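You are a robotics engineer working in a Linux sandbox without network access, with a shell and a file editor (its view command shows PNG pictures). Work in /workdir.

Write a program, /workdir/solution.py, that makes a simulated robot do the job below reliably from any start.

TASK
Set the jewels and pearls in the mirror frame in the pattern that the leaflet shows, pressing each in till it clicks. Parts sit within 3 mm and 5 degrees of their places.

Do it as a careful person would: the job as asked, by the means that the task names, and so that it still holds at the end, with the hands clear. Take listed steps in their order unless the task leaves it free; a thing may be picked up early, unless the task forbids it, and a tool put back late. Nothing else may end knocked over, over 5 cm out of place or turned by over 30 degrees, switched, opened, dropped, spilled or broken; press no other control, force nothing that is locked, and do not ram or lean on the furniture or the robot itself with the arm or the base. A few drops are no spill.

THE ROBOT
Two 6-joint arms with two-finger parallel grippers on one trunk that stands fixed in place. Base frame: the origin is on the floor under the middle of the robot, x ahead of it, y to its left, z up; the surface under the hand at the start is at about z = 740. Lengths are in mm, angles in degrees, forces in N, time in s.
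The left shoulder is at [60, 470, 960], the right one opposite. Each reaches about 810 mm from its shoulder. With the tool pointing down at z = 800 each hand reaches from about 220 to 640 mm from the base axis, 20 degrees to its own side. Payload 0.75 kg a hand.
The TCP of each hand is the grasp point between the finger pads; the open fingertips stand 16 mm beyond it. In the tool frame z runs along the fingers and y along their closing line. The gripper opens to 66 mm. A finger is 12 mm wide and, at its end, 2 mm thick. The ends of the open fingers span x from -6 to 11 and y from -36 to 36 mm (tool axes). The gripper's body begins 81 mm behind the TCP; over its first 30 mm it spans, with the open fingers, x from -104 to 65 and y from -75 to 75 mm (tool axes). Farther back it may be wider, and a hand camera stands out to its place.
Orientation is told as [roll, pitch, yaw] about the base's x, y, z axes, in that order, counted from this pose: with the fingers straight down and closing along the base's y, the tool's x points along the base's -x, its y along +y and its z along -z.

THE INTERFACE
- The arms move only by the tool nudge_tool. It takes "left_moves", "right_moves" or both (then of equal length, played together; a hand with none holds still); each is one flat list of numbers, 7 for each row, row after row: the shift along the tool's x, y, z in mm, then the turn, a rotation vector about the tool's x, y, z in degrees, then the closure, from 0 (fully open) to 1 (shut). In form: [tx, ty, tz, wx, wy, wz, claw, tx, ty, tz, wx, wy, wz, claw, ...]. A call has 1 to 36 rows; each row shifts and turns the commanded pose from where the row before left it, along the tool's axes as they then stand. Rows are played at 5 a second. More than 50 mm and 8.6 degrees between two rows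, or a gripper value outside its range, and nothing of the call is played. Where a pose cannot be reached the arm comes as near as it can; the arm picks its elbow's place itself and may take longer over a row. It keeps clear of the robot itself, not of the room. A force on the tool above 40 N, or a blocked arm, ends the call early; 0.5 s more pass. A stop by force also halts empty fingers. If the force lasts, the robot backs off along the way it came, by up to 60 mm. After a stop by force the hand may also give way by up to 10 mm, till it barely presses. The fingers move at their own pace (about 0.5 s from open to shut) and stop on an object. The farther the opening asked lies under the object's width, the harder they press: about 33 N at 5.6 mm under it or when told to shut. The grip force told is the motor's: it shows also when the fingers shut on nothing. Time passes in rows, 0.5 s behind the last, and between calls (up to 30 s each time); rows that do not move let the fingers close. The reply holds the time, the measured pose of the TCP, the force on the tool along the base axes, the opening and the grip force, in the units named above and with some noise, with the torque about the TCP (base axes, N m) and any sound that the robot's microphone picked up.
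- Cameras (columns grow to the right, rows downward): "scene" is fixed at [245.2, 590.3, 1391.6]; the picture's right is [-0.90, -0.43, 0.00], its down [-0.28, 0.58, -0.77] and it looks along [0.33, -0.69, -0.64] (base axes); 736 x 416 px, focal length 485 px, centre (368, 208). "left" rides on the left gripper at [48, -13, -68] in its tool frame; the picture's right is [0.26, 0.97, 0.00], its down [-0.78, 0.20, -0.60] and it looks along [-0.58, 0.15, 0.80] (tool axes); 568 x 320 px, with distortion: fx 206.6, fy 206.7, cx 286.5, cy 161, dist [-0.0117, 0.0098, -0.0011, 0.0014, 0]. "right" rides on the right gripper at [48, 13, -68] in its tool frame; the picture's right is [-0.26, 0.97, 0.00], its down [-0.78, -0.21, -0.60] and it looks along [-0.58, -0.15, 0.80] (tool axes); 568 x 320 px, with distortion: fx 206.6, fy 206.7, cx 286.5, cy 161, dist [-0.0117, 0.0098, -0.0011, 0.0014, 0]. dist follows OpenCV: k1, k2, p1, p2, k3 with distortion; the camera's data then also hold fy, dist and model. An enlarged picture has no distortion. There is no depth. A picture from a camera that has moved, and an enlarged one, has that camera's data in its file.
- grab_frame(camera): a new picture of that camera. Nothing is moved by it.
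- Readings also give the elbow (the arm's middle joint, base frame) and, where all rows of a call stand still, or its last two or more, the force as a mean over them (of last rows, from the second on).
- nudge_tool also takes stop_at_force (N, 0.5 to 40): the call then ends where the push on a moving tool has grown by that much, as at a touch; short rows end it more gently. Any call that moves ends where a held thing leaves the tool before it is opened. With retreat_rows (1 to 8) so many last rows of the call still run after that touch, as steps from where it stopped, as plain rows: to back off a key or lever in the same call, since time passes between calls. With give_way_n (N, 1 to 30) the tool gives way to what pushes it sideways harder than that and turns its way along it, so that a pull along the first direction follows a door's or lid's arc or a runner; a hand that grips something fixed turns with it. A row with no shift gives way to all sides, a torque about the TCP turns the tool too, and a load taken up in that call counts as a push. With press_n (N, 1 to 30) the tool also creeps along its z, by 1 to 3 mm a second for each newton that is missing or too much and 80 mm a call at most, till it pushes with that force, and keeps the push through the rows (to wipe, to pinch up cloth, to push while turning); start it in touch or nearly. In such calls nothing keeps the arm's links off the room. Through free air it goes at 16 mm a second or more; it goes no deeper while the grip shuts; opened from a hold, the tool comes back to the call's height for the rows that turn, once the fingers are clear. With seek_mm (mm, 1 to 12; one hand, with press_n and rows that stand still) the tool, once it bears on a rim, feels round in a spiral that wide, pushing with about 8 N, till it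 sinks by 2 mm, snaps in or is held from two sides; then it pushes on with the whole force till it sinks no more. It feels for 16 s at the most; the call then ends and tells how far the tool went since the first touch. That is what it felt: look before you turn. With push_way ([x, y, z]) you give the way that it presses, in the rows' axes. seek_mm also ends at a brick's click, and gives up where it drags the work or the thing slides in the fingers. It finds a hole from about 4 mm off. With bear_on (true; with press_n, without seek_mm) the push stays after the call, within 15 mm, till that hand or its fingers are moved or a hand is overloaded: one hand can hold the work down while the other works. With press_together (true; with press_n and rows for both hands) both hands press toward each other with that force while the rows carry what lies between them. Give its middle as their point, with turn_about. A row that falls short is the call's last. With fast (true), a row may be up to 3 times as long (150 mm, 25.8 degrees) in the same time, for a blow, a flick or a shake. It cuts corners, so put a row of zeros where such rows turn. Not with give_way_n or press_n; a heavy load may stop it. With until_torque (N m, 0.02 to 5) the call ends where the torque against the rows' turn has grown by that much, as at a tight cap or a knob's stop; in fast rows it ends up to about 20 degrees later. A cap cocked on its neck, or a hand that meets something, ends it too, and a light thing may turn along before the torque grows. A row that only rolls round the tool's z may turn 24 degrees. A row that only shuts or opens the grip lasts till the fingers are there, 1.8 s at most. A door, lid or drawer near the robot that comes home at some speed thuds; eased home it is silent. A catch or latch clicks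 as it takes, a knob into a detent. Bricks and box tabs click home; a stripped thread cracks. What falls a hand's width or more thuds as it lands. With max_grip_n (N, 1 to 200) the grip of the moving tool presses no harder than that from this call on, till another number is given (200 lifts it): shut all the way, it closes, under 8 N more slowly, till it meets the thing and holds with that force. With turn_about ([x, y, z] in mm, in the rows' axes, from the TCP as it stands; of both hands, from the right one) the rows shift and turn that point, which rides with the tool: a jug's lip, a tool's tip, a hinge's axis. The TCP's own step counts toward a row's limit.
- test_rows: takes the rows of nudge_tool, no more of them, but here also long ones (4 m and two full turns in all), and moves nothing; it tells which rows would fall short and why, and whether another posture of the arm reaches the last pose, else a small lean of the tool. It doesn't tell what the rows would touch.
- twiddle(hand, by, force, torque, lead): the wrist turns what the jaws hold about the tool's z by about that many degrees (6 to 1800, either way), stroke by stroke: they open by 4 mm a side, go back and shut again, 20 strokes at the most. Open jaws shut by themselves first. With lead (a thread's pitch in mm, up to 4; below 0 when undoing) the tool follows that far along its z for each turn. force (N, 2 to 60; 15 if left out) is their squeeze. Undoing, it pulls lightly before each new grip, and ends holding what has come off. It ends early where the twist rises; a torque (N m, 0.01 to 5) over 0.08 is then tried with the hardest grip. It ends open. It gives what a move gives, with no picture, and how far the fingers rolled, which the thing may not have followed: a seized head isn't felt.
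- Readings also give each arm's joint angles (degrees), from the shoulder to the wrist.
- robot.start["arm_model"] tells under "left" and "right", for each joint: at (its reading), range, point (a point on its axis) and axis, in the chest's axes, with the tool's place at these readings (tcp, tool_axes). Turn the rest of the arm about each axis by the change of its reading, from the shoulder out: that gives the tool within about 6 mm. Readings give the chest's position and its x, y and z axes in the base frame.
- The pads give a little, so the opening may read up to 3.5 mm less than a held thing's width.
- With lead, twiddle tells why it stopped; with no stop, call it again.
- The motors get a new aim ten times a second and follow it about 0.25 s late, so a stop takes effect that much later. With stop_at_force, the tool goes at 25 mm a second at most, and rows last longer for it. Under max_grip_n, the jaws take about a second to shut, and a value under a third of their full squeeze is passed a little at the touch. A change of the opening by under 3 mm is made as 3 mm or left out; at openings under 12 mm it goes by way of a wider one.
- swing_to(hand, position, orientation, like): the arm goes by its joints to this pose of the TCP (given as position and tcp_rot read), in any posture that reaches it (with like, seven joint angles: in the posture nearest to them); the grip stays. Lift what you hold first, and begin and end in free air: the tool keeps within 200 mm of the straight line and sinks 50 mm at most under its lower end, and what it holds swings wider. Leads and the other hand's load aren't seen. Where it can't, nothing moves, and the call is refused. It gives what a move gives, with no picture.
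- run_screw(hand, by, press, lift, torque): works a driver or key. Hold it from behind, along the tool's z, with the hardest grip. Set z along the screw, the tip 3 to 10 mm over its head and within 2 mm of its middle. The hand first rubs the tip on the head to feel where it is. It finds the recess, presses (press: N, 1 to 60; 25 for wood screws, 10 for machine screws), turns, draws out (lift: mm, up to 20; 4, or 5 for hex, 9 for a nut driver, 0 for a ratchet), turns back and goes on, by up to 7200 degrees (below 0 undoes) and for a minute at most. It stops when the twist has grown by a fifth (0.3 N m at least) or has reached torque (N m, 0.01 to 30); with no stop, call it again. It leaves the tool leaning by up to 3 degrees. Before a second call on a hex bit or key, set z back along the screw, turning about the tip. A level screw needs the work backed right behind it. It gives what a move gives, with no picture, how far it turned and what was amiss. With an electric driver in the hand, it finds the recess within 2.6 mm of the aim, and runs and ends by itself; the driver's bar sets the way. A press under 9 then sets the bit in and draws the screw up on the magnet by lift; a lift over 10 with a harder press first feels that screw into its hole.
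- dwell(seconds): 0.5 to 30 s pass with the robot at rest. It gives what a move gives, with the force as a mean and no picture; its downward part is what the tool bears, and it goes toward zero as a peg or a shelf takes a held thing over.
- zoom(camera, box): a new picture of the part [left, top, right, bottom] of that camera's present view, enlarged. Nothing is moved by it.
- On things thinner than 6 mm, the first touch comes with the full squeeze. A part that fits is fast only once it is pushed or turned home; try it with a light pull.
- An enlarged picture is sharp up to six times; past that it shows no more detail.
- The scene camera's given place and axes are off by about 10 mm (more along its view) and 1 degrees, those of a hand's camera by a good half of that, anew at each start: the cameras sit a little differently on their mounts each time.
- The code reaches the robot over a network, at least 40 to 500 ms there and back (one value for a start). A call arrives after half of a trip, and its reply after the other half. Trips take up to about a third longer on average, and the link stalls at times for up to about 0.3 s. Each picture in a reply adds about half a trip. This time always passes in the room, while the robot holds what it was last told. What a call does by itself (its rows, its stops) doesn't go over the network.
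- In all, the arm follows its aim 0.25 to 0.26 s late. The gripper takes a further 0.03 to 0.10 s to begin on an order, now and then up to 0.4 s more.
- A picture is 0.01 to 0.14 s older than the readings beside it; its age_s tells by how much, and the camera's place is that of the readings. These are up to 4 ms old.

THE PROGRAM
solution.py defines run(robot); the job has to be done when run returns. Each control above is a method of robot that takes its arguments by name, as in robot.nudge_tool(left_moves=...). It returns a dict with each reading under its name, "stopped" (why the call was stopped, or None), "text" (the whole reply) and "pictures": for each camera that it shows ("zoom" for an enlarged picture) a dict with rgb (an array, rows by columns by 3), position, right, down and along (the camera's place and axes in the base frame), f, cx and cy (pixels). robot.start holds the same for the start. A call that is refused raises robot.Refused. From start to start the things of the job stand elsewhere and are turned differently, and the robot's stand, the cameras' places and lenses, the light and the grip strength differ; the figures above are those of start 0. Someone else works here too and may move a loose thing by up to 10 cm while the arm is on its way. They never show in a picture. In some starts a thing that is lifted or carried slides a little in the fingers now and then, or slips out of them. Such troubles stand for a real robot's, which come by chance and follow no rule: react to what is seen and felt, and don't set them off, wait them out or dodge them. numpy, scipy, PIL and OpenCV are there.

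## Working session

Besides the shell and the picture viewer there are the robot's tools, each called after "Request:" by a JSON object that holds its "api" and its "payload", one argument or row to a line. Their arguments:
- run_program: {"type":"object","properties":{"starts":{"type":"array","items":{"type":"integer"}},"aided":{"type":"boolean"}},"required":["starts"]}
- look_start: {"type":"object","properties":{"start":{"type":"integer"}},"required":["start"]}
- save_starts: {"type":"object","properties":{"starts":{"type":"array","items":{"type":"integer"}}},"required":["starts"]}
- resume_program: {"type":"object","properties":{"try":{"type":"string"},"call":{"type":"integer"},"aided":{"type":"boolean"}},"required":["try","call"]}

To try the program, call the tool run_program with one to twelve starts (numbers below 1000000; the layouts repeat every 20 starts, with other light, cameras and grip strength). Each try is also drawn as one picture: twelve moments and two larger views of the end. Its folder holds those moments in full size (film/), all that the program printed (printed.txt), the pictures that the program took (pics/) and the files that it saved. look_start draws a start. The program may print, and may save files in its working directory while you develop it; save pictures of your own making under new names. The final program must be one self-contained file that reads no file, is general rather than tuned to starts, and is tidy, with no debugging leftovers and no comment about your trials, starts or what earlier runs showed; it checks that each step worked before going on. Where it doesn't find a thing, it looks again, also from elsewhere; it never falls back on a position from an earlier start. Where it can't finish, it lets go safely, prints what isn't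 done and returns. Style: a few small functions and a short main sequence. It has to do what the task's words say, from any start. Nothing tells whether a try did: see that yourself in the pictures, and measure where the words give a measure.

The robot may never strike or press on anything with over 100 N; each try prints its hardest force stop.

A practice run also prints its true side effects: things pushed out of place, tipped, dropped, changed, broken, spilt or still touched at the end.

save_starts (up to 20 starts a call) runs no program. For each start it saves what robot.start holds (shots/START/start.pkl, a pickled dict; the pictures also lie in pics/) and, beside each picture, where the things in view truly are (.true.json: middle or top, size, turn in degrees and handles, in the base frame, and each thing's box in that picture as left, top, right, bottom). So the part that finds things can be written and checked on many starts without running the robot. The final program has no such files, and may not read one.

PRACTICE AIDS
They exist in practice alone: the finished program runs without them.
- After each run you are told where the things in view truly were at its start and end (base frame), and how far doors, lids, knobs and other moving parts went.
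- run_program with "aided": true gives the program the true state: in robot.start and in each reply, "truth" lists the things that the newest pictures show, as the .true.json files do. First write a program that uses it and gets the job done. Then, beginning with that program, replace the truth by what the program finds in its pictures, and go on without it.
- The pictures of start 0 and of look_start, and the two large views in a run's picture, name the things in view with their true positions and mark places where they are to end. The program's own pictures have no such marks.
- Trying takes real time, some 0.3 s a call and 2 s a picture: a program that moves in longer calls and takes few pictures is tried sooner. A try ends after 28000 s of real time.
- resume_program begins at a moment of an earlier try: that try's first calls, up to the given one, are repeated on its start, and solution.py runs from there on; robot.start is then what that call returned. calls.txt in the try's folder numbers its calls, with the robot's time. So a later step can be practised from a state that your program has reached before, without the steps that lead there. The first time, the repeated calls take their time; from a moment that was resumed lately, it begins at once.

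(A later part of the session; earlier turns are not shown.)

Request:
{"api": "run_program", "payload": {
  "starts": [121,123,124,125,126,127,128,129,130,131,132,133],
  "aided": true
}}

```text
start 121: the program ran to its end; ended at 879 s after 765 calls; force stops 2, the hardest at 40 N; side effects: none; picture: runs/018_start121/film.png
truly, at the start (base frame, mm): square purple jewel middle [485.0, 215.0, 758.0], turned -90.0 degrees; dome pearl middle [615.0, -235.0, 759.0], turned -90.0 degrees; round pink jewel middle [485.0, 275.0, 758.0], turned -90.0 degrees; dome pearl middle [615.0, 275.0, 759.0], turned -90.0 degrees; square purple jewel middle [550.0, 155.0, 758.0], turned -90.0 degrees; round blue jewel middle [550.0, -175.0, 758.0], turned -90.0 degrees; round blue jewel middle [485.0, 155.0, 758.0], turned -90.0 degrees; dome pearl middle [550.0, 275.0, 759.0], turned -90.0 degrees; dome pearl middle [550.0, 215.0, 759.0], turned -90.0 degrees; round pink jewel middle [550.0, -295.0, 758.0], turned -90.0 degrees; round pink jewel middle [485.0, -295.0, 758.0], turned -90.0 degrees; square purple jewel middle [615.0, -295.0, 758.0], turned -90.0 degrees; round blue jewel middle [550.0, -235.0, 758.0], turned -90.0 degrees; dome pearl middle [615.0, 155.0, 759.0], turned -90.0 degrees; round blue jewel middle [485.0, -235.0, 758.0], turned -90.0 degrees; square purple jewel middle [615.0, 215.0, 758.0], turned -90.0 degrees
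truly, at the end (base frame, mm): square purple jewel middle [476.0, 57.0, 769.0], turned -177.0 degrees; dome pearl middle [640.0, -57.0, 770.0], turned -104.0 degrees; round pink jewel middle [516.0, 58.0, 769.0], turned -108.0 degrees; dome pearl middle [638.0, 23.0, 770.0], turned -125.0 degrees; square purple jewel middle [636.0, 63.0, 769.0], turned -87.0 degrees; round blue jewel middle [478.0, 17.0, 769.0], turned -72.0 degrees; round blue jewel middle [596.0, 61.0, 769.0], turned -90.0 degrees; dome pearl middle [556.0, 60.0, 770.0], turned -109.0 degrees; dome pearl middle [479.0, -23.0, 770.0], turned -114.0 degrees; round pink jewel middle [639.0, -17.0, 769.0], turned -26.0 degrees; round pink jewel middle [522.0, -102.0, 769.0], turned -65.0 degrees; square purple jewel middle [642.0, -97.0, 769.0], turned -88.0 degrees; round blue jewel middle [602.0, -99.0, 769.0], turned -59.0 degrees; dome pearl middle [562.0, -100.0, 770.0], turned -111.0 degrees; round blue jewel middle [481.0, -63.0, 769.0], turned -75.0 degrees; square purple jewel middle [482.0, -103.0, 769.0], turned -178.0 degrees
Every jewel has clicked in its place.

start 123: the program ran to its end; ended at 1197 s after 840 calls; force stops 1, the hardest at 40 N; side effects: none; picture: runs/018_start123/film.png
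truly, at the start (base frame, mm): square purple jewel middle [485.0, 215.0, 758.0], turned -90.0 degrees; dome pearl middle [615.0, -235.0, 759.0], turned -90.0 degrees; round pink jewel middle [485.0, 275.0, 758.0], turned -90.0 degrees; dome pearl middle [615.0, 275.0, 759.0], turned -90.0 degrees; square purple jewel middle [550.0, 155.0, 758.0], turned -90.0 degrees; round blue jewel middle [550.0, -175.0, 758.0], turned -90.0 degrees; round blue jewel middle [485.0, 155.0, 758.0], turned -90.0 degrees; dome pearl middle [550.0, 275.0, 759.0], turned -90.0 degrees; dome pearl middle [550.0, 215.0, 759.0], turned -90.0 degrees; round pink jewel middle [550.0, -295.0, 758.0], turned -90.0 degrees; round pink jewel middle [485.0, -295.0, 758.0], turned -90.0 degrees; square purple jewel middle [615.0, -295.0, 758.0], turned -90.0 degrees; round blue jewel middle [550.0, -235.0, 758.0], turned -90.0 degrees; dome pearl middle [615.0, 155.0, 759.0], turned -90.0 degrees; round blue jewel middle [485.0, -235.0, 758.0], turned -90.0 degrees; square purple jewel middle [615.0, 215.0, 758.0], turned -90.0 degrees
truly, at the end (base frame, mm): square purple jewel middle [470.0, 55.0, 769.0], turned -175.0 degrees; dome pearl middle [639.0, -52.0, 770.0], turned -58.0 degrees; round pink jewel middle [510.0, 58.0, 769.0], turned -119.0 degrees; dome pearl middle [633.0, 28.0, 770.0], turned -113.0 degrees; square purple jewel middle [630.0, 68.0, 769.0], turned -87.0 degrees; round blue jewel middle [474.0, 15.0, 769.0], turned -72.0 degrees; round blue jewel middle [590.0, 65.0, 769.0], turned -92.0 degrees; dome pearl middle [477.0, -24.0, 770.0], turned -123.0 degrees; dome pearl middle [550.0, 62.0, 770.0], turned -106.0 degrees; round pink jewel middle [523.0, -101.0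, 769.0], turned -61.0 degrees; round pink jewel middle [636.0, -12.0, 769.0], turned -30.0 degrees; square purple jewel middle [643.0, -91.0, 769.0], turned -86.0 degrees; round blue jewel middle [480.0, -64.0, 769.0], turned -71.0 degrees; dome pearl middle [563.0, -98.0, 770.0], turned -83.0 degrees; round blue jewel middle [603.0, -95.0, 769.0], turned -78.0 degrees; square purple jewel middle [483.0, -104.0, 769.0], turned -175.0 degrees
Every jewel has clicked in its place.

start 124: the program ran to its end; ended at 878 s after 744 calls; force stops 0; side effects: none; picture: runs/018_start124/film.png
truly, at the start (base frame, mm): square purple jewel middle [485.0, 215.0, 758.0], turned -90.0 degrees; dome pearl middle [615.0, -235.0, 759.0], turned -90.0 degrees; round pink jewel middle [485.0, 275.0, 758.0], turned -90.0 degrees; dome pearl middle [615.0, 275.0, 759.0], turned -90.0 degrees; square purple jewel middle [550.0, 155.0, 758.0], turned -90.0 degrees; round blue jewel middle [550.0, -175.0, 758.0], turned -90.0 degrees; round blue jewel middle [485.0, 155.0, 758.0], turned -90.0 degrees; dome pearl middle [550.0, 275.0, 759.0], turned -90.0 degrees; dome pearl middle [550.0, 215.0, 759.0], turned -90.0 degrees; round pink jewel middle [550.0, -295.0, 758.0], turned -90.0 degrees; round pink jewel middle [485.0, -295.0, 758.0], turned -90.0 degrees; square purple jewel middle [615.0, -295.0, 758.0], turned -90.0 degrees; round blue jewel middle [550.0, -235.0, 758.0], turned -90.0 degrees; dome pearl middle [615.0, 155.0, 759.0], turned -90.0 degrees; round blue jewel middle [485.0, -235.0, 758.0], turned -90.0 degrees; square purple jewel middle [615.0, 215.0, 758.0], turned -90.0 degrees
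truly, at the end (base frame, mm): square purple jewel middle [477.0, 65.0, 769.0], turned 179.0 degrees; dome pearl middle [635.0, -58.0, 770.0], turned -69.0 degrees; round pink jewel middle [517.0, 64.0, 769.0], turned -115.0 degrees; dome pearl middle [636.0, 22.0, 770.0], turned -117.0 degrees; square purple jewel middle [637.0, 62.0, 769.0], turned -91.0 degrees; round blue jewel middle [476.0, 25.0, 769.0], turned -72.0 degrees; round blue jewel middle [597.0, 62.0, 769.0], turned -95.0 degrees; dome pearl middle [557.0, 63.0, 770.0], turned -116.0 degrees; dome pearl middle [475.0, -15.0, 770.0], turned -120.0 degrees; round pink jewel middle [635.0, -18.0, 769.0], turned -31.0 degrees; round pink jewel middle [514.0, -96.0, 769.0], turned -68.0 degrees; square purple jewel middle [634.0, -98.0, 769.0], turned -92.0 degrees; round blue jewel middle [594.0, -97.0, 769.0], turned -76.0 degrees; dome pearl middle [554.0, -97.0, 770.0], turned -99.0 degrees; round blue jewel middle [475.0, -55.0, 769.0], turned -74.0 degrees; square purple jewel middle [474.0, -95.0, 769.0], turned 179.0 degrees
Every jewel has clicked in its place.

start 125: the program ran to its end; ended at 937 s after 759 calls; force stops 1, the hardest at 40 N; side effects: none; picture: runs/018_start125/film.png
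truly, at the start (base frame, mm): square purple jewel middle [485.0, 215.0, 758.0], turned -90.0 degrees; dome pearl middle [615.0, -235.0, 759.0], turned -90.0 degrees; round pink jewel middle [485.0, 275.0, 758.0], turned -90.0 degrees; dome pearl middle [615.0, 275.0, 759.0], turned -90.0 degrees; square purple jewel middle [550.0, 155.0, 758.0], turned -90.0 degrees; round blue jewel middle [550.0, -175.0, 758.0], turned -90.0 degrees; round blue jewel middle [485.0, 155.0, 758.0], turned -90.0 degrees; dome pearl middle [550.0, 275.0, 759.0], turned -90.0 degrees; dome pearl middle [550.0, 215.0, 759.0], turned -90.0 degrees; round pink jewel middle [550.0, -295.0, 758.0], turned -90.0 degrees; round pink jewel middle [485.0, -295.0, 758.0], turned -90.0 degrees; square purple jewel middle [615.0, -295.0, 758.0], turned -90.0 degrees; round blue jewel middle [550.0, -235.0, 758.0], turned -90.0 degrees; dome pearl middle [615.0, 155.0, 759.0], turned -90.0 degrees; round blue jewel middle [485.0, -235.0, 758.0], turned -90.0 degrees; square purple jewel middle [615.0, 215.0, 758.0], turned -90.0 degrees
truly, at the end (base frame, mm): square purple jewel middle [476.0, 63.0, 769.0], turned -177.0 degrees; dome pearl middle [642.0, -49.0, 770.0], turned -61.0 degrees; round pink jewel middle [516.0, 65.0, 769.0], turned -112.0 degrees; dome pearl middle [638.0, 31.0, 770.0], turned -112.0 degrees; square purple jewel middle [636.0, 71.0, 769.0], turned -87.0 degrees; round blue jewel middle [478.0, 23.0, 769.0], turned -71.0 degrees; round blue jewel middle [596.0, 69.0, 769.0], turned -92.0 degrees; dome pearl middle [480.0, -17.0, 770.0], turned -157.0 degrees; dome pearl middle [556.0, 67.0, 770.0], turned -105.0 degrees; round pink jewel middle [640.0, -9.0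, 769.0], turned -22.0 degrees; round pink jewel middle [524.0, -95.0, 769.0], turned -66.0 degrees; square purple jewel middle [643.0, -89.0, 769.0], turned -87.0 degrees; round blue jewel middle [482.0, -57.0, 769.0], turned -64.0 degrees; dome pearl middle [563.0, -93.0, 770.0], turned -82.0 degrees; round blue jewel middle [603.0, -91.0, 769.0], turned -78.0 degrees; square purple jewel middle [484.0, -97.0, 769.0], turned -177.0 degrees
Every jewel has clicked in its place.

start 126: the program ran to its end; ended at 1011 s after 865 calls; force stops 0; side effects: none; picture: runs/018_start126/film.png
truly, at the start (base frame, mm): square purple jewel middle [485.0, 215.0, 758.0], turned -90.0 degrees; dome pearl middle [615.0, -235.0, 759.0], turned -90.0 degrees; round pink jewel middle [485.0, 275.0, 758.0], turned -90.0 degrees; dome pearl middle [615.0, 275.0, 759.0], turned -90.0 degrees; square purple jewel middle [550.0, 155.0, 758.0], turned -90.0 degrees; round blue jewel middle [550.0, -175.0, 758.0], turned -90.0 degrees; round blue jewel middle [485.0, 155.0, 758.0], turned -90.0 degrees; dome pearl middle [550.0, 275.0, 759.0], turned -90.0 degrees; dome pearl middle [550.0, 215.0, 759.0], turned -90.0 degrees; round pink jewel middle [550.0, -295.0, 758.0], turned -90.0 degrees; round pink jewel middle [485.0, -295.0, 758.0], turned -90.0 degrees; square purple jewel middle [615.0, -295.0, 758.0], turned -90.0 degrees; round blue jewel middle [550.0, -235.0, 758.0], turned -90.0 degrees; dome pearl middle [615.0, 155.0, 759.0], turned -90.0 degrees; round blue jewel middle [485.0, -235.0, 758.0], turned -90.0 degrees; square purple jewel middle [615.0, 215.0, 758.0], turned -90.0 degrees
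truly, at the end (base frame, mm): square purple jewel middle [463.0, 58.0, 769.0], turned -175.0 degrees; dome pearl middle [633.0, -48.0, 770.0], turned -21.0 degrees; round pink jewel middle [502.0, 61.0, 769.0], turned -107.0 degrees; dome pearl middle [626.0, 32.0, 770.0], turned -109.0 degrees; square purple jewel middle [477.0, -102.0, 769.0], turned -175.0 degrees; round blue jewel middle [466.0, 18.0, 769.0], turned -71.0 degrees; round blue jewel middle [582.0, 68.0, 769.0], turned -89.0 degrees; dome pearl middle [470.0, -22.0, 770.0], turned -119.0 degrees; dome pearl middle [542.0, 65.0, 770.0], turned -102.0 degrees; round pink jewel middle [517.0, -98.0, 769.0], turned -60.0 degrees; round pink jewel middle [629.0, -8.0, 769.0], turned -26.0 degrees; square purple jewel middle [636.0, -88.0, 769.0], turned -85.0 degrees; round blue jewel middle [473.0, -62.0, 769.0], turned -70.0 degrees; dome pearl middle [556.0, -95.0, 770.0], turned -94.0 degrees; round blue jewel middle [596.0, -91.0, 769.0], turned -76.0 degrees; square purple jewel middle [622.0, 72.0, 769.0], turned -85.0 degrees
Every jewel has clicked in its place.

start 127: the program ran to its end; ended at 993 s after 794 calls; force stops 0; side effects: none; picture: runs/018_start127/film.png
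truly, at the start (base frame, mm): square purple jewel middle [485.0, 215.0, 758.0], turned -90.0 degrees; dome pearl middle [615.0, -235.0, 759.0], turned -90.0 degrees; round pink jewel middle [485.0, 275.0, 758.0], turned -90.0 degrees; dome pearl middle [615.0, 275.0, 759.0], turned -90.0 degrees; square purple jewel middle [550.0, 155.0, 758.0], turned -90.0 degrees; round blue jewel middle [550.0, -175.0, 758.0], turned -90.0 degrees; round blue jewel middle [485.0, 155.0, 758.0], turned -90.0 degrees; dome pearl middle [550.0, 275.0, 759.0], turned -90.0 degrees; dome pearl middle [550.0, 215.0, 759.0], turned -90.0 degrees; round pink jewel middle [550.0, -295.0, 758.0], turned -90.0 degrees; round pink jewel middle [485.0, -295.0, 758.0], turned -90.0 degrees; square purple jewel middle [615.0, -295.0, 758.0], turned -90.0 degrees; round blue jewel middle [550.0, -235.0, 758.0], turned -90.0 degrees; dome pearl middle [615.0, 155.0, 759.0], turned -90.0 degrees; round blue jewel middle [485.0, -235.0, 758.0], turned -90.0 degrees; square purple jewel middle [615.0, 215.0, 758.0], turned -90.0 degrees
truly, at the end (base frame, mm): square purple jewel middle [467.0, 46.0, 769.0], turned -174.0 degrees; dome pearl middle [563.0, -105.0, 770.0], turned -70.0 degrees; round pink jewel middle [507.0, 50.0, 769.0], turned -112.0 degrees; dome pearl middle [630.0, 22.0, 770.0], turned -115.0 degrees; square purple jewel middle [626.0, 62.0, 769.0], turned -84.0 degrees; round blue jewel middle [603.0, -101.0, 769.0], turned -81.0 degrees; round blue jewel middle [586.0, 58.0, 769.0], turned -94.0 degrees; dome pearl middle [475.0, -34.0, 770.0], turned -124.0 degrees; dome pearl middle [547.0, 54.0, 770.0], turned -107.0 degrees; round pink jewel middle [634.0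, -17.0, 769.0], turned -23.0 degrees; round pink jewel middle [523.0, -109.0, 769.0], turned -67.0 degrees; square purple jewel middle [643.0, -97.0, 769.0], turned -84.0 degrees; round blue jewel middle [479.0, -74.0, 769.0], turned -72.0 degrees; dome pearl middle [639.0, -57.0, 770.0], turned -75.0 degrees; round blue jewel middle [471.0, 6.0, 769.0], turned -70.0 degrees; square purple jewel middle [484.0, -113.0, 769.0], turned -174.0 degrees
Every jewel has clicked in its place.

start 128: the program ran to its end; ended at 1028 s after 805 calls; force stops 2, the hardest at 40 N; side effects: none; picture: runs/018_start128/film.png
truly, at the start (base frame, mm): square purple jewel middle [485.0, 215.0, 758.0], turned -90.0 degrees; dome pearl middle [615.0, -235.0, 759.0], turned -90.0 degrees; round pink jewel middle [485.0, 275.0, 758.0], turned -90.0 degrees; dome pearl middle [615.0, 275.0, 759.0], turned -90.0 degrees; square purple jewel middle [550.0, 155.0, 758.0], turned -90.0 degrees; round blue jewel middle [550.0, -175.0, 758.0], turned -90.0 degrees; round blue jewel middle [485.0, 155.0, 758.0], turned -90.0 degrees; dome pearl middle [550.0, 275.0, 759.0], turned -90.0 degrees; dome pearl middle [550.0, 215.0, 759.0], turned -90.0 degrees; round pink jewel middle [550.0, -295.0, 758.0], turned -90.0 degrees; round pink jewel middle [485.0, -295.0, 758.0], turned -90.0 degrees; square purple jewel middle [615.0, -295.0, 758.0], turned -90.0 degrees; round blue jewel middle [550.0, -235.0, 758.0], turned -90.0 degrees; dome pearl middle [615.0, 155.0, 759.0], turned -90.0 degrees; round blue jewel middle [485.0, -235.0, 758.0], turned -90.0 degrees; square purple jewel middle [615.0, 215.0, 758.0], turned -90.0 degrees
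truly, at the end (base frame, mm): square purple jewel middle [632.0, 69.0, 769.0], turned -85.0 degrees; dome pearl middle [643.0, -50.0, 770.0], turned -44.0 degrees; round pink jewel middle [513.0, 59.0, 769.0], turned -110.0 degrees; dome pearl middle [636.0, 30.0, 770.0], turned -111.0 degrees; square purple jewel middle [473.0, 55.0, 769.0], turned -175.0 degrees; round blue jewel middle [476.0, 16.0, 769.0], turned -72.0 degrees; round blue jewel middle [592.0, 66.0, 769.0], turned -91.0 degrees; dome pearl middle [553.0, 62.0, 770.0], turned -110.0 degrees; dome pearl middle [480.0, -24.0, 770.0], turned -116.0 degrees; round pink jewel middle [639.0, -10.0, 769.0], turned -28.0 degrees; round pink jewel middle [527.0, -100.0, 769.0], turned -65.0 degrees; square purple jewel middle [646.0, -90.0, 769.0], turned -85.0 degrees; round blue jewel middle [606.0, -93.0, 769.0], turned -73.0 degrees; dome pearl middle [566.0, -97.0, 770.0], turned -82.0 degrees; round blue jewel middle [483.0, -64.0, 769.0], turned -75.0 degrees; square purple jewel middle [487.0, -104.0, 769.0], turned -175.0 degrees
Every jewel has clicked in its place.

start 129: the program ran to its end; ended at 1055 s after 751 calls; force stops 1, the hardest at 40 N; side effects: none; picture: runs/018_start129/film.png
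truly, at the start (base frame, mm): square purple jewel middle [485.0, 215.0, 758.0], turned -90.0 degrees; dome pearl middle [615.0, -235.0, 759.0], turned -90.0 degrees; round pink jewel middle [485.0, 275.0, 758.0], turned -90.0 degrees; dome pearl middle [615.0, 275.0, 759.0], turned -90.0 degrees; square purple jewel middle [550.0, 155.0, 758.0], turned -90.0 degrees; round blue jewel middle [550.0, -175.0, 758.0], turned -90.0 degrees; round blue jewel middle [485.0, 155.0, 758.0], turned -90.0 degrees; dome pearl middle [550.0, 275.0, 759.0], turned -90.0 degrees; dome pearl middle [550.0, 215.0, 759.0], turned -90.0 degrees; round pink jewel middle [550.0, -295.0, 758.0], turned -90.0 degrees; round pink jewel middle [485.0, -295.0, 758.0], turned -90.0 degrees; square purple jewel middle [615.0, -295.0, 758.0], turned -90.0 degrees; round blue jewel middle [550.0, -235.0, 758.0], turned -90.0 degrees; dome pearl middle [615.0, 155.0, 759.0], turned -90.0 degrees; round blue jewel middle [485.0, -235.0, 758.0], turned -90.0 degrees; square purple jewel middle [615.0, 215.0, 758.0], turned -90.0 degrees
truly, at the end (base frame, mm): square purple jewel middle [460.0, 54.0, 769.0], turned -173.0 degrees; dome pearl middle [631.0, -49.0, 770.0], turned -51.0 degrees; round pink jewel middle [500.0, 58.0, 769.0], turned -91.0 degrees; dome pearl middle [623.0, 30.0, 770.0], turned -110.0 degrees; square purple jewel middle [619.0, 70.0, 769.0], turned -84.0 degrees; round blue jewel middle [472.0, -66.0, 769.0], turned -77.0 degrees; round blue jewel middle [579.0, 66.0, 769.0], turned -92.0 degrees; dome pearl middle [468.0, -26.0, 770.0], turned -123.0 degrees; dome pearl middle [539.0, 62.0, 770.0], turned -104.0 degrees; round pink jewel middle [627.0, -10.0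, 769.0], turned -11.0 degrees; round pink jewel middle [516.0, -102.0, 769.0], turned -65.0 degrees; square purple jewel middle [635.0, -89.0, 769.0], turned -84.0 degrees; round blue jewel middle [596.0, -93.0, 769.0], turned -73.0 degrees; dome pearl middle [556.0, -97.0, 770.0], turned -125.0 degrees; round blue jewel middle [464.0, 14.0, 769.0], turned -68.0 degrees; square purple jewel middle [476.0, -106.0, 769.0], turned -175.0 degrees
Every jewel has clicked in its place.

start 130: the program ran to its end; ended at 350 s after 322 calls; force stops 0; side effects: none; picture: runs/018_start130/film.png
truly, at the start (base frame, mm): square purple jewel middle [485.0, 215.0, 758.0], turned -90.0 degrees; dome pearl middle [615.0, -235.0, 759.0], turned -90.0 degrees; round pink jewel middle [485.0, 275.0, 758.0], turned -90.0 degrees; dome pearl middle [615.0, 275.0, 759.0], turned -90.0 degrees; square purple jewel middle [550.0, 155.0, 758.0], turned -90.0 degrees; round blue jewel middle [550.0, -175.0, 758.0], turned -90.0 degrees; round blue jewel middle [485.0, 155.0, 758.0], turned -90.0 degrees; dome pearl middle [550.0, 275.0, 759.0], turned -90.0 degrees; dome pearl middle [550.0, 215.0, 759.0], turned -90.0 degrees; round pink jewel middle [550.0, -295.0, 758.0], turned -90.0 degrees; round pink jewel middle [485.0, -295.0, 758.0], turned -90.0 degrees; square purple jewel middle [615.0, -295.0, 758.0], turned -90.0 degrees; round blue jewel middle [550.0, -235.0, 758.0], turned -90.0 degrees; dome pearl middle [615.0, 155.0, 759.0], turned -90.0 degrees; round blue jewel middle [485.0, -235.0, 758.0], turned -90.0 degrees; square purple jewel middle [615.0, 215.0, 758.0], turned -90.0 degrees
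truly, at the end (base frame, mm): square purple jewel middle [467.0, 65.0, 769.0], turned -172.0 degrees; dome pearl middle [615.0, -235.0, 759.0], turned -90.0 degrees; round pink jewel middle [485.0, 275.0, 758.0], turned -90.0 degrees; dome pearl middle [615.0, 275.0, 759.0], turned -90.0 degrees; square purple jewel middle [563.0, 183.0, 758.0], turned -93.0 degrees; round blue jewel middle [550.0, -175.0, 758.0], turned -90.0 degrees; round blue jewel middle [485.0, 155.0, 758.0], turned -90.0 degrees; dome pearl middle [550.0, 275.0, 759.0], turned -90.0 degrees; dome pearl middle [550.0, 215.0, 759.0], turned -90.0 degrees; round pink jewel middle [550.0, -295.0, 758.0], turned -90.0 degrees; round pink jewel middle [485.0, -295.0, 758.0], turned -90.0 degrees; square purple jewel middle [484.0, -94.0, 769.0], turned -84.0 degrees; round blue jewel middle [550.0, -235.0, 758.0], turned -90.0 degrees; dome pearl middle [615.0, 155.0, 759.0], turned -90.0 degrees; round blue jewel middle [485.0, -235.0, 758.0], turned -90.0 degrees; square purple jewel middle [626.0, 82.0, 769.0], turned -84.0 degrees
Stopped: not every purple jewel could be set.
Not done: blue at (-2, -1), pearl at (-2, 0), blue at (-2, 1), pink at (-1, -2), pink at (-1, 2), pearl at (0, -2), pearl at (0, 2), blue at (1, -2), blue at (1, 2), purple at (2, -2), pearl at (2, -1), pink at (2, 0), pearl at (2, 1).

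start 131: the program ran to its end; ended at 1652 s after 1128 calls; force stops 4, the hardest at 40 N; side effects: none; picture: runs/018_start131/film.png
truly, at the start (base frame, mm): square purple jewel middle [485.0, 215.0, 758.0], turned -90.0 degrees; dome pearl middle [615.0, -235.0, 759.0], turned -90.0 degrees; round pink jewel middle [485.0, 275.0, 758.0], turned -90.0 degrees; dome pearl middle [615.0, 275.0, 759.0], turned -90.0 degrees; square purple jewel middle [550.0, 155.0, 758.0], turned -90.0 degrees; round blue jewel middle [550.0, -175.0, 758.0], turned -90.0 degrees; round blue jewel middle [485.0, 155.0, 758.0], turned -90.0 degrees; dome pearl middle [550.0, 275.0, 759.0], turned -90.0 degrees; dome pearl middle [550.0, 215.0, 759.0], turned -90.0 degrees; round pink jewel middle [550.0, -295.0, 758.0], turned -90.0 degrees; square purple jewel middle [615.0, -295.0, 758.0], turned -90.0 degrees; round blue jewel middle [550.0, -235.0, 758.0], turned -90.0 degrees; dome pearl middle [615.0, 155.0, 759.0], turned -90.0 degrees; round blue jewel middle [485.0, -235.0, 758.0], turned -90.0 degrees; square purple jewel middle [615.0, 215.0, 758.0], turned -90.0 degrees; mirror frame middle [571.0, -10.0, 756.0], turned -90.0 degrees
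truly, at the end (base frame, mm): square purple jewel middle [468.0, 40.0, 769.0], turned -170.0 degrees; dome pearl middle [573.0, -105.0, 770.0], turned -62.0 degrees; round pink jewel middle [507.0, 47.0, 770.0], turned -120.0 degrees; dome pearl middle [632.0, 26.0, 771.0], turned -84.0 degrees; square purple jewel middle [626.0, 66.0, 769.0], turned -81.0 degrees; round blue jewel middle [612.0, -99.0, 769.0], turned -76.0 degrees; round blue jewel middle [587.0, 59.0, 769.0], turned -87.0 degrees; dome pearl middle [547.0, 53.0, 770.0], turned -108.0 degrees; dome pearl middle [481.0, -39.0, 770.0], turned -113.0 degrees; round pink jewel middle [639.0, -13.0, 769.0], turned -27.0 degrees; round pink jewel middle [533.0, -111.0, 769.0], turned -60.0 degrees; square purple jewel middle [652.0, -92.0, 769.0], turned -81.0 degrees; round blue jewel middle [550.0, -235.0, 758.0], turned -90.0 degrees; dome pearl middle [645.0, -53.0, 770.0], turned -70.0 degrees; round blue jewel middle [485.0, -235.0, 758.0], turned -90.0 degrees; square purple jewel middle [494.0, -118.0, 769.0], turned -172.0 degrees
Stopped: not every pearl jewel could be set.
Not done: blue at (-2, -1), blue at (-2, 1), pearl at (0, 2), pearl at (2, 1).

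start 132: the program ran to its end; ended at 960 s after 820 calls; force stops 0; side effects: none; picture: runs/018_start132/film.png
truly, at the start (base frame, mm): square purple jewel middle [485.0, 215.0, 758.0], turned -90.0 degrees; dome pearl middle [615.0, -235.0, 759.0], turned -90.0 degrees; round pink jewel middle [485.0, 275.0, 758.0], turned -90.0 degrees; dome pearl middle [615.0, 275.0, 759.0], turned -90.0 degrees; square purple jewel middle [550.0, 155.0, 758.0], turned -90.0 degrees; round blue jewel middle [550.0, -175.0, 758.0], turned -90.0 degrees; round blue jewel middle [485.0, 155.0, 758.0], turned -90.0 degrees; dome pearl middle [550.0, 275.0, 759.0], turned -90.0 degrees; dome pearl middle [550.0, 215.0, 759.0], turned -90.0 degrees; round pink jewel middle [550.0, -295.0, 758.0], turned -90.0 degrees; round pink jewel middle [485.0, -295.0, 758.0], turned -90.0 degrees; square purple jewel middle [615.0, -295.0, 758.0], turned -90.0 degrees; round blue jewel middle [550.0, -235.0, 758.0], turned -90.0 degrees; dome pearl middle [615.0, 155.0, 759.0], turned -90.0 degrees; round blue jewel middle [485.0, -235.0, 758.0], turned -90.0 degrees; square purple jewel middle [615.0, 215.0, 758.0], turned -90.0 degrees
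truly, at the end (base frame, mm): square purple jewel middle [478.0, 63.0, 769.0], turned -178.0 degrees; dome pearl middle [642.0, -52.0, 770.0], turned -49.0 degrees; round pink jewel middle [518.0, 65.0, 769.0], turned -111.0 degrees; dome pearl middle [639.0, 28.0, 770.0], turned -114.0 degrees; square purple jewel middle [483.0, -96.0, 769.0], turned -177.0 degrees; round blue jewel middle [479.0, 23.0, 769.0], turned -71.0 degrees; round blue jewel middle [598.0, 67.0, 769.0], turned -93.0 degrees; dome pearl middle [481.0, -17.0, 770.0], turned -124.0 degrees; dome pearl middle [558.0, 66.0, 770.0], turned -105.0 degrees; round pink jewel middle [640.0, -12.0, 769.0], turned -29.0 degrees; round pink jewel middle [523.0, -95.0, 769.0], turned -67.0 degrees; square purple jewel middle [643.0, -92.0, 769.0], turned -88.0 degrees; round blue jewel middle [603.0, -93.0, 769.0], turned -75.0 degrees; dome pearl middle [563.0, -94.0, 770.0], turned -83.0 degrees; round blue jewel middle [482.0, -57.0, 769.0], turned -74.0 degrees; square purple jewel middle [638.0, 68.0, 769.0], turned -88.0 degrees
Every jewel has clicked in its place.

start 133: the program ran to its end; ended at 1017 s after 807 calls; force stops 1, the hardest at 40 N; side effects: none; picture: runs/018_start133/film.png
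truly, at the start (base frame, mm): square purple jewel middle [485.0, 215.0, 758.0], turned -90.0 degrees; dome pearl middle [615.0, -235.0, 759.0], turned -90.0 degrees; round pink jewel middle [485.0, 275.0, 758.0], turned -90.0 degrees; dome pearl middle [615.0, 275.0, 759.0], turned -90.0 degrees; square purple jewel middle [550.0, 155.0, 758.0], turned -90.0 degrees; round blue jewel middle [550.0, -175.0, 758.0], turned -90.0 degrees; round blue jewel middle [485.0, 155.0, 758.0], turned -90.0 degrees; dome pearl middle [550.0, 275.0, 759.0], turned -90.0 degrees; dome pearl middle [550.0, 215.0, 759.0], turned -90.0 degrees; round pink jewel middle [550.0, -295.0, 758.0], turned -90.0 degrees; round pink jewel middle [485.0, -295.0, 758.0], turned -90.0 degrees; square purple jewel middle [615.0, -295.0, 758.0], turned -90.0 degrees; round blue jewel middle [550.0, -235.0, 758.0], turned -90.0 degrees; dome pearl middle [615.0, 155.0, 759.0], turned -90.0 degrees; round blue jewel middle [485.0, -235.0, 758.0], turned -90.0 degrees; square purple jewel middle [615.0, 215.0, 758.0], turned -90.0 degrees
truly, at the end (base frame, mm): square purple jewel middle [471.0, 59.0, 769.0], turned -173.0 degrees; dome pearl middle [643.0, -42.0, 770.0], turned -63.0 degrees; round pink jewel middle [510.0, 64.0, 768.0], turned -111.0 degrees; dome pearl middle [634.0, 37.0, 770.0], turned -109.0 degrees; square purple jewel middle [630.0, 77.0, 769.0], turned -84.0 degrees; round blue jewel middle [475.0, 20.0, 769.0], turned -72.0 degrees; round blue jewel middle [590.0, 73.0, 769.0], turned -89.0 degrees; dome pearl middle [480.0, -20.0, 770.0], turned -119.0 degrees; dome pearl middle [550.0, 68.0, 770.0], turned -102.0 degrees; round pink jewel middle [639.0, -2.0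, 769.0], turned -26.0 degrees; round pink jewel middle [528.0, -95.0, 769.0], turned -64.0 degrees; square purple jewel middle [648.0, -82.0, 769.0], turned -84.0 degrees; round blue jewel middle [608.0, -86.0, 769.0], turned -71.0 degrees; dome pearl middle [568.0, -91.0, 770.0], turned -93.0 degrees; round blue jewel middle [484.0, -60.0, 769.0], turned -75.0 degrees; square purple jewel middle [489.0, -100.0, 769.0], turned -174.0 degrees
Every jewel has clicked in its place.
```

```bash
cd /workdir; python3 dev/sum.py 018 | grep -v ' slide \[' | sed 's/rce on the tool passed its limit at 40 N (the readings are f*/40N/g' | cut -c1-200; grep -v '^\.' runs/018_start130/out.txt | grep -v '^   \(frame\|miss\|foot\|touched\|sunk\)' | cut -c1-200 | tail -42
```

```text
## 018_start121
  86s right purple [ 614.8 -313.1] (2, -2) F purp(575,-58,771 y-89 t2) HT
  509s right pink [ 548.4 -311.7] (2, 0) [.travel@531 o40N] [.push@553 40N] F pink(568,19,771 y-22 t1) HT
  784s right blue [ 549.  -248.2] (-2, 1) LOST
  836s right blue [ 477.3 -241.7] (-2, -1) T ! END [] [558.1 -30.6 761.7   1.1]
## 018_start123
  146s right purple [ 620.  -286.8] (2, -2) LOST
  212s left purple [553.9 160.7] (2, 2) F purp(556,87,770 y-83 t5) HT
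  776s right pink [ 492.3 -288.2] (2, 0) F pink(558,6,769 y-30 t5) HT
  1148s right blue [ 555.8 -229.1] (-2, -1) T ! END [] [562.6 -12.6 763.3   5.1]
## 018_start124
  833s right blue [ 480.7 -237.1] (-2, -1) T ! END [] [553.3 -19.2 768.2  -1.4]
## 018_start125
  291s right pearl [264.3 114.7] (2, -1) LOST
  585s right pink [ 546.4 -278.8] (2, 0) [.push@632 40N] F pink(559,7,770 y-24 t1) HT
  896s right blue [ 548.1 -233.2] (-2, -1) T ! END [] [558.9 -11.7 763.2   3.1]
## 018_start126
  480s right pink [ 484.6 -301.4] (2, 0) F pink(574,17,770 y-30 t2) HT
  606s right pink [ 546.5 -300.6] (-1, -2) LOST
  969s right blue [ 544.3 -235.6] (-2, -1) T ! END [] [546.4 -17.3 763.5   4.9]
## 018_start127
  951s right blue [ 549.7 -228.3] (-2, -1) T ! END [] [556.4 -18.1 765.5   6.6]
## 018_start128
  324s left pearl [615.8 161.6] (0, -2) [.push@373 ce on the tool passed its limit at 40 N (the readings are fr] F pear(492,-77,771 y-82 t2) HT
  647s right pink [ 547.8 -285.2] (2, 0) [.push@695 40N] F pink(565,7,770 y-28 t8) HT
  981s right blue [ 484.  -229.6] (-2, -1) T ! END [] [558.4 -13.2 765.    5.1]
## 018_start129
  130s left purple [625.5 216.8] (-2, -2) F purp(408,-80,769 y-176 t4) HT
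  722s left pink [494.9 272.8] (-1, 2) LOST
  995s right blue [ 549.9 -183.6] (-2, -1) T ! END [] [556.  -19.8 764.7   5.9]
## 018_start130
  129s left purple [547.3 164. ] (-2, -2) LOST
## 018_start131
  124s right purple [ 625.7 -286.4] (2, -2) F purp(569,-71,770 y-87 t2) HT
  680s right pink [ 561.3 -288.1] (2, 0) F pink(558,8,772 y-31 t10) [.push@776 heard: pop stopped in row 4 (left han] HF HF HF
  870s left pink [613.9 162.7] (2, 0) [.push@915 ce on the tool passed its limit at 40 N (the readings are fr] F pink(560,11,770 y-29 t4) [.push@947 ce on the tool passed its limit at 40 N (the readin
  1241s aside left pearl [557.4  57.7 761.5] [614.9 222.7 752.9] [.settle@1264 heard: pop] [.rise@1275 d thing left the tool; the commanded pose is now the measure]
  1334s left pearl [614.9 222.7] (2, 1) LOST ! Stopped not every pearl jewel could be set
## 018_start132
  105s left purple [553.5 155.7] (-2, -2) F purp(408,-78,772 y-178 t0) HT
  340s left pearl [619.2 154.1] (0, -2) F pear(488,-77,771 y-82 t3) HT
  630s right pink [ 547.6 -291.8] (2, 0) F pink(565,5,770 y-28 t2) HT
  923s right blue [ 485.6 -235.8] (-2, -1) T ! END [] [562.3 -16.5 764.3   1.5]
## 018_start133
  590s left pink [496.5 266.4] (-1, 2) F pink(440,89,769 y-114 t0)
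  638s right pink [ 559.1 -300.6] (2, 0) [.push@687 40N] F pink(564,16,770 y-27 t1) HT
  972s right blue [ 485.1 -243.3] (-2, -1) T ! END [] [565.7 -23.9 761.3   5. ]
   pressed True purp(405,73,769 y-173 t0)
RESULT (-2, 2) True purp(405,73,769 y-173 t0)
===== right purple [ 611.6 -289.4] (-2, -2)
   spot 13 [('pu', 613, -290), ('pe', 614, -226)] d043
   jewel [ 611.5 -289.6  752. ] [-1.2 -0.2  1.3  1.1 -0.4 -5.9] 0.65 in hand [ 0.7 -5.7 65.7] d044 purp(615,-295,758 y-90 t0)
take purple 3.53 (1 az0 t0) (2 az6 t0)
   jewel [ 611.7 -289.8  753.8] [ 0.1 -0.3  1.8  0.2 -0.2  0. ] 0.61 in hand [ 6.3 -1.9 34.2] d045 purp(615,-295,758 y-90 t0)
   jewel [ 611.4 -290.1  754.2] [-0.2 -0.2  0.4 -0.8  0.3 -0.4] 0.54 in hand [ 3.2 -1.3 22.5] d046 purp(615,-295,758 y-90 t0)
   jewel [ 611.5 -289.9  754.7] [ 0.1  0.2  0.5 -0.3  0.2 -0.4] 0.60 in hand [ 3.6 -0.3 21.8] d047 purp(615,-295,759 y-90 t0)
   jewel [421.5 -78.8 793.6] [ 0.2  0.1  0.3  0.  -0.2  0.2] 0.43 in hand [ 3.3 -0.2 21.5] d048 purp(427,-82,800 y-84 t3)
   jewel [415.7 -84.  767.7] [ 0.1  0.1 -0.5  0.1 -0.  -0.4] 0.57 in hand [ 3.2 -0.2 22.1] d050 purp(421,-86,775 y-84 t2)
   pressed True purp(421,-87,769 y-85 t1)
RESULT (-2, -2) True purp(421,-87,769 y-84 t0)
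   spot 11 [('pu', 560, 192), ('pe', 548, 227), ('pe', 549, 288), ('pe', 613, -228), ('pe', 614, 166), ('pi', 482, 284), ('pi', 546, -289), ('bl', 481, -228), ('bl', 482, 164), ('bl', 547, -229), ('bl
   spot 12 [('pu', 560, 192), ('pe', 549, 227), ('pe', 549, 287), ('pe', 614, 166), ('pe', 614, 288), ('pi', 482, 284), ('bl', 482, 164)] d053
   spot 13 [('pe', 613, -228), ('pi', 481, -290), ('pi', 546, -290), ('bl', 481, -229), ('bl', 547, -229), ('bl', 547, -169)] d054
===== slide [ 3.6 -1.   0. ] [485.4   3.  764.4   6. ]
   spot 11 [('pu', 560, 192), ('pe', 548, 227), ('pe', 549, 288), ('pe', 613, -228), ('pe', 614, 166), ('pi', 482, 284), ('pi', 546, -289), ('bl', 481, -228), ('bl', 482, 164), ('bl', 547, -229), ('bl
   spot 12 [('pu', 560, 192), ('pe', 549, 227), ('pe', 549, 287), ('pe', 614, 166), ('pe', 614, 288), ('pi', 482, 284), ('bl', 482, 164)] d056
   spot 13 [('pe', 613, -228), ('pi', 481, -290), ('pi', 546, -290), ('bl', 481, -230), ('bl', 547, -229), ('bl', 547, -169)] d057
   spot 11 [('pu', 560, 192), ('pe', 549, 227), ('pe', 549, 288), ('pe', 613, -228), ('pe', 614, 166), ('pi', 482, 284), ('pi', 546, -289), ('bl', 481, -228), ('bl', 482, 165), ('bl', 547, -229), ('bl
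   spot 12 [('pu', 560, 192), ('pe', 549, 227), ('pe', 549, 287), ('pe', 615, 166), ('pe', 614, 288), ('pi', 482, 284), ('bl', 482, 165)] d059
   spot 13 [('pe', 613, -228), ('pi', 481, -290), ('pi', 546, -290), ('bl', 481, -229), ('bl', 547, -229), ('bl', 547, -169)] d060
   spot 11 [('pu', 560, 192), ('pe', 548, 227), ('pe', 549, 287), ('pe', 613, -228), ('pe', 614, 166), ('pi', 482, 285), ('pi', 546, -289), ('bl', 481, -228), ('bl', 482, 165), ('bl', 546, -229), ('bl
   spot 12 [('pu', 560, 192), ('pe', 549, 227), ('pe', 549, 287), ('pe', 614, 166), ('pe', 614, 288), ('pi', 482, 284), ('bl', 482, 165)] d062
   spot 13 [('pe', 613, -228), ('pi', 481, -290), ('pi', 546, -290), ('bl', 481, -230), ('bl', 547, -229), ('bl', 547, -169)] d063
   spot 11 [('pu', 560, 192), ('pe', 548, 227), ('pe', 549, 288), ('pe', 613, -228), ('pe', 614, 166), ('pi', 482, 284), ('pi', 546, -289), ('bl', 481, -228), ('bl', 482, 164), ('bl', 547, -229), ('bl
   spot 12 [('pu', 560, 192), ('pe', 549, 227), ('pe', 549, 287), ('pe', 614, 166), ('pe', 614, 288), ('pi', 482, 284), ('bl', 482, 165)] d065
   spot 13 [('pe', 613, -228), ('pi', 481, -290), ('pi', 546, -290), ('bl', 481, -229), ('bl', 547, -229), ('bl', 547, -169)] d066
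   spot 11 [('pu', 560, 192), ('pe', 549, 227), ('pe', 549, 287), ('pe', 613, -228), ('pe', 614, 166), ('pi', 482, 284), ('pi', 546, -289), ('bl', 481, -228), ('bl', 482, 165), ('bl', 547, -229), ('bl
   spot 12 [('pu', 560, 192), ('pe', 549, 227), ('pe', 549, 287), ('pe', 614, 166), ('pe', 614, 288), ('pi', 482, 284), ('bl', 482, 165)] d068
   spot 13 [('pe', 613, -228), ('pi', 481, -290), ('pi', 546, -290), ('bl', 481, -229), ('bl', 547, -229), ('bl', 547, -169)] d069
   spot 11 [('pu', 560, 192), ('pe', 548, 227), ('pe', 549, 288), ('pe', 613, -228), ('pe', 614, 166), ('pi', 482, 284), ('pi', 546, -289), ('bl', 481, -228), ('bl', 482, 165), ('bl', 547, -229), ('bl
   spot 12 [('pu', 560, 192), ('pe', 549, 227), ('pe', 549, 287), ('pe', 614, 166), ('pe', 614, 288), ('pi', 482, 284), ('bl', 482, 164)] d071
   spot 13 [('pe', 613, -228), ('pi', 481, -290), ('pi', 546, -290), ('bl', 481, -229), ('bl', 547, -229), ('bl', 547, -169)] d072
! Stopped not every purple jewel could be set
===== slide [64.  -8.1  0. ] [485.4   3.  764.4   6. ]
   hook (-2, 1) [ 52.7 -19.7  -0. ] (7 az-21 t8) left
===== slide [ 8.4 16.7  0. ] [541.  -21.8 764.3   8.5]
   hook (-1, -2) [ 5.5 16.8 -0. ] (6 az72 t6) right
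===== slide [ 0.8 -3.7  0. ] [548.6  -1.4 764.4   6.8]
END [(-2, -1), (-2, 0), (-2, 1), (-1, -2), (-1, 2), (0, -2), (0, 2), (1, -2), (1, 2), (2, -2), (2, -1), (2, 0), (2, 1)] [548.6  -1.4 764.4   6.8] purp(467,65,769 y-172 t0) pear(615,-235,759 y-90 t0) p
```

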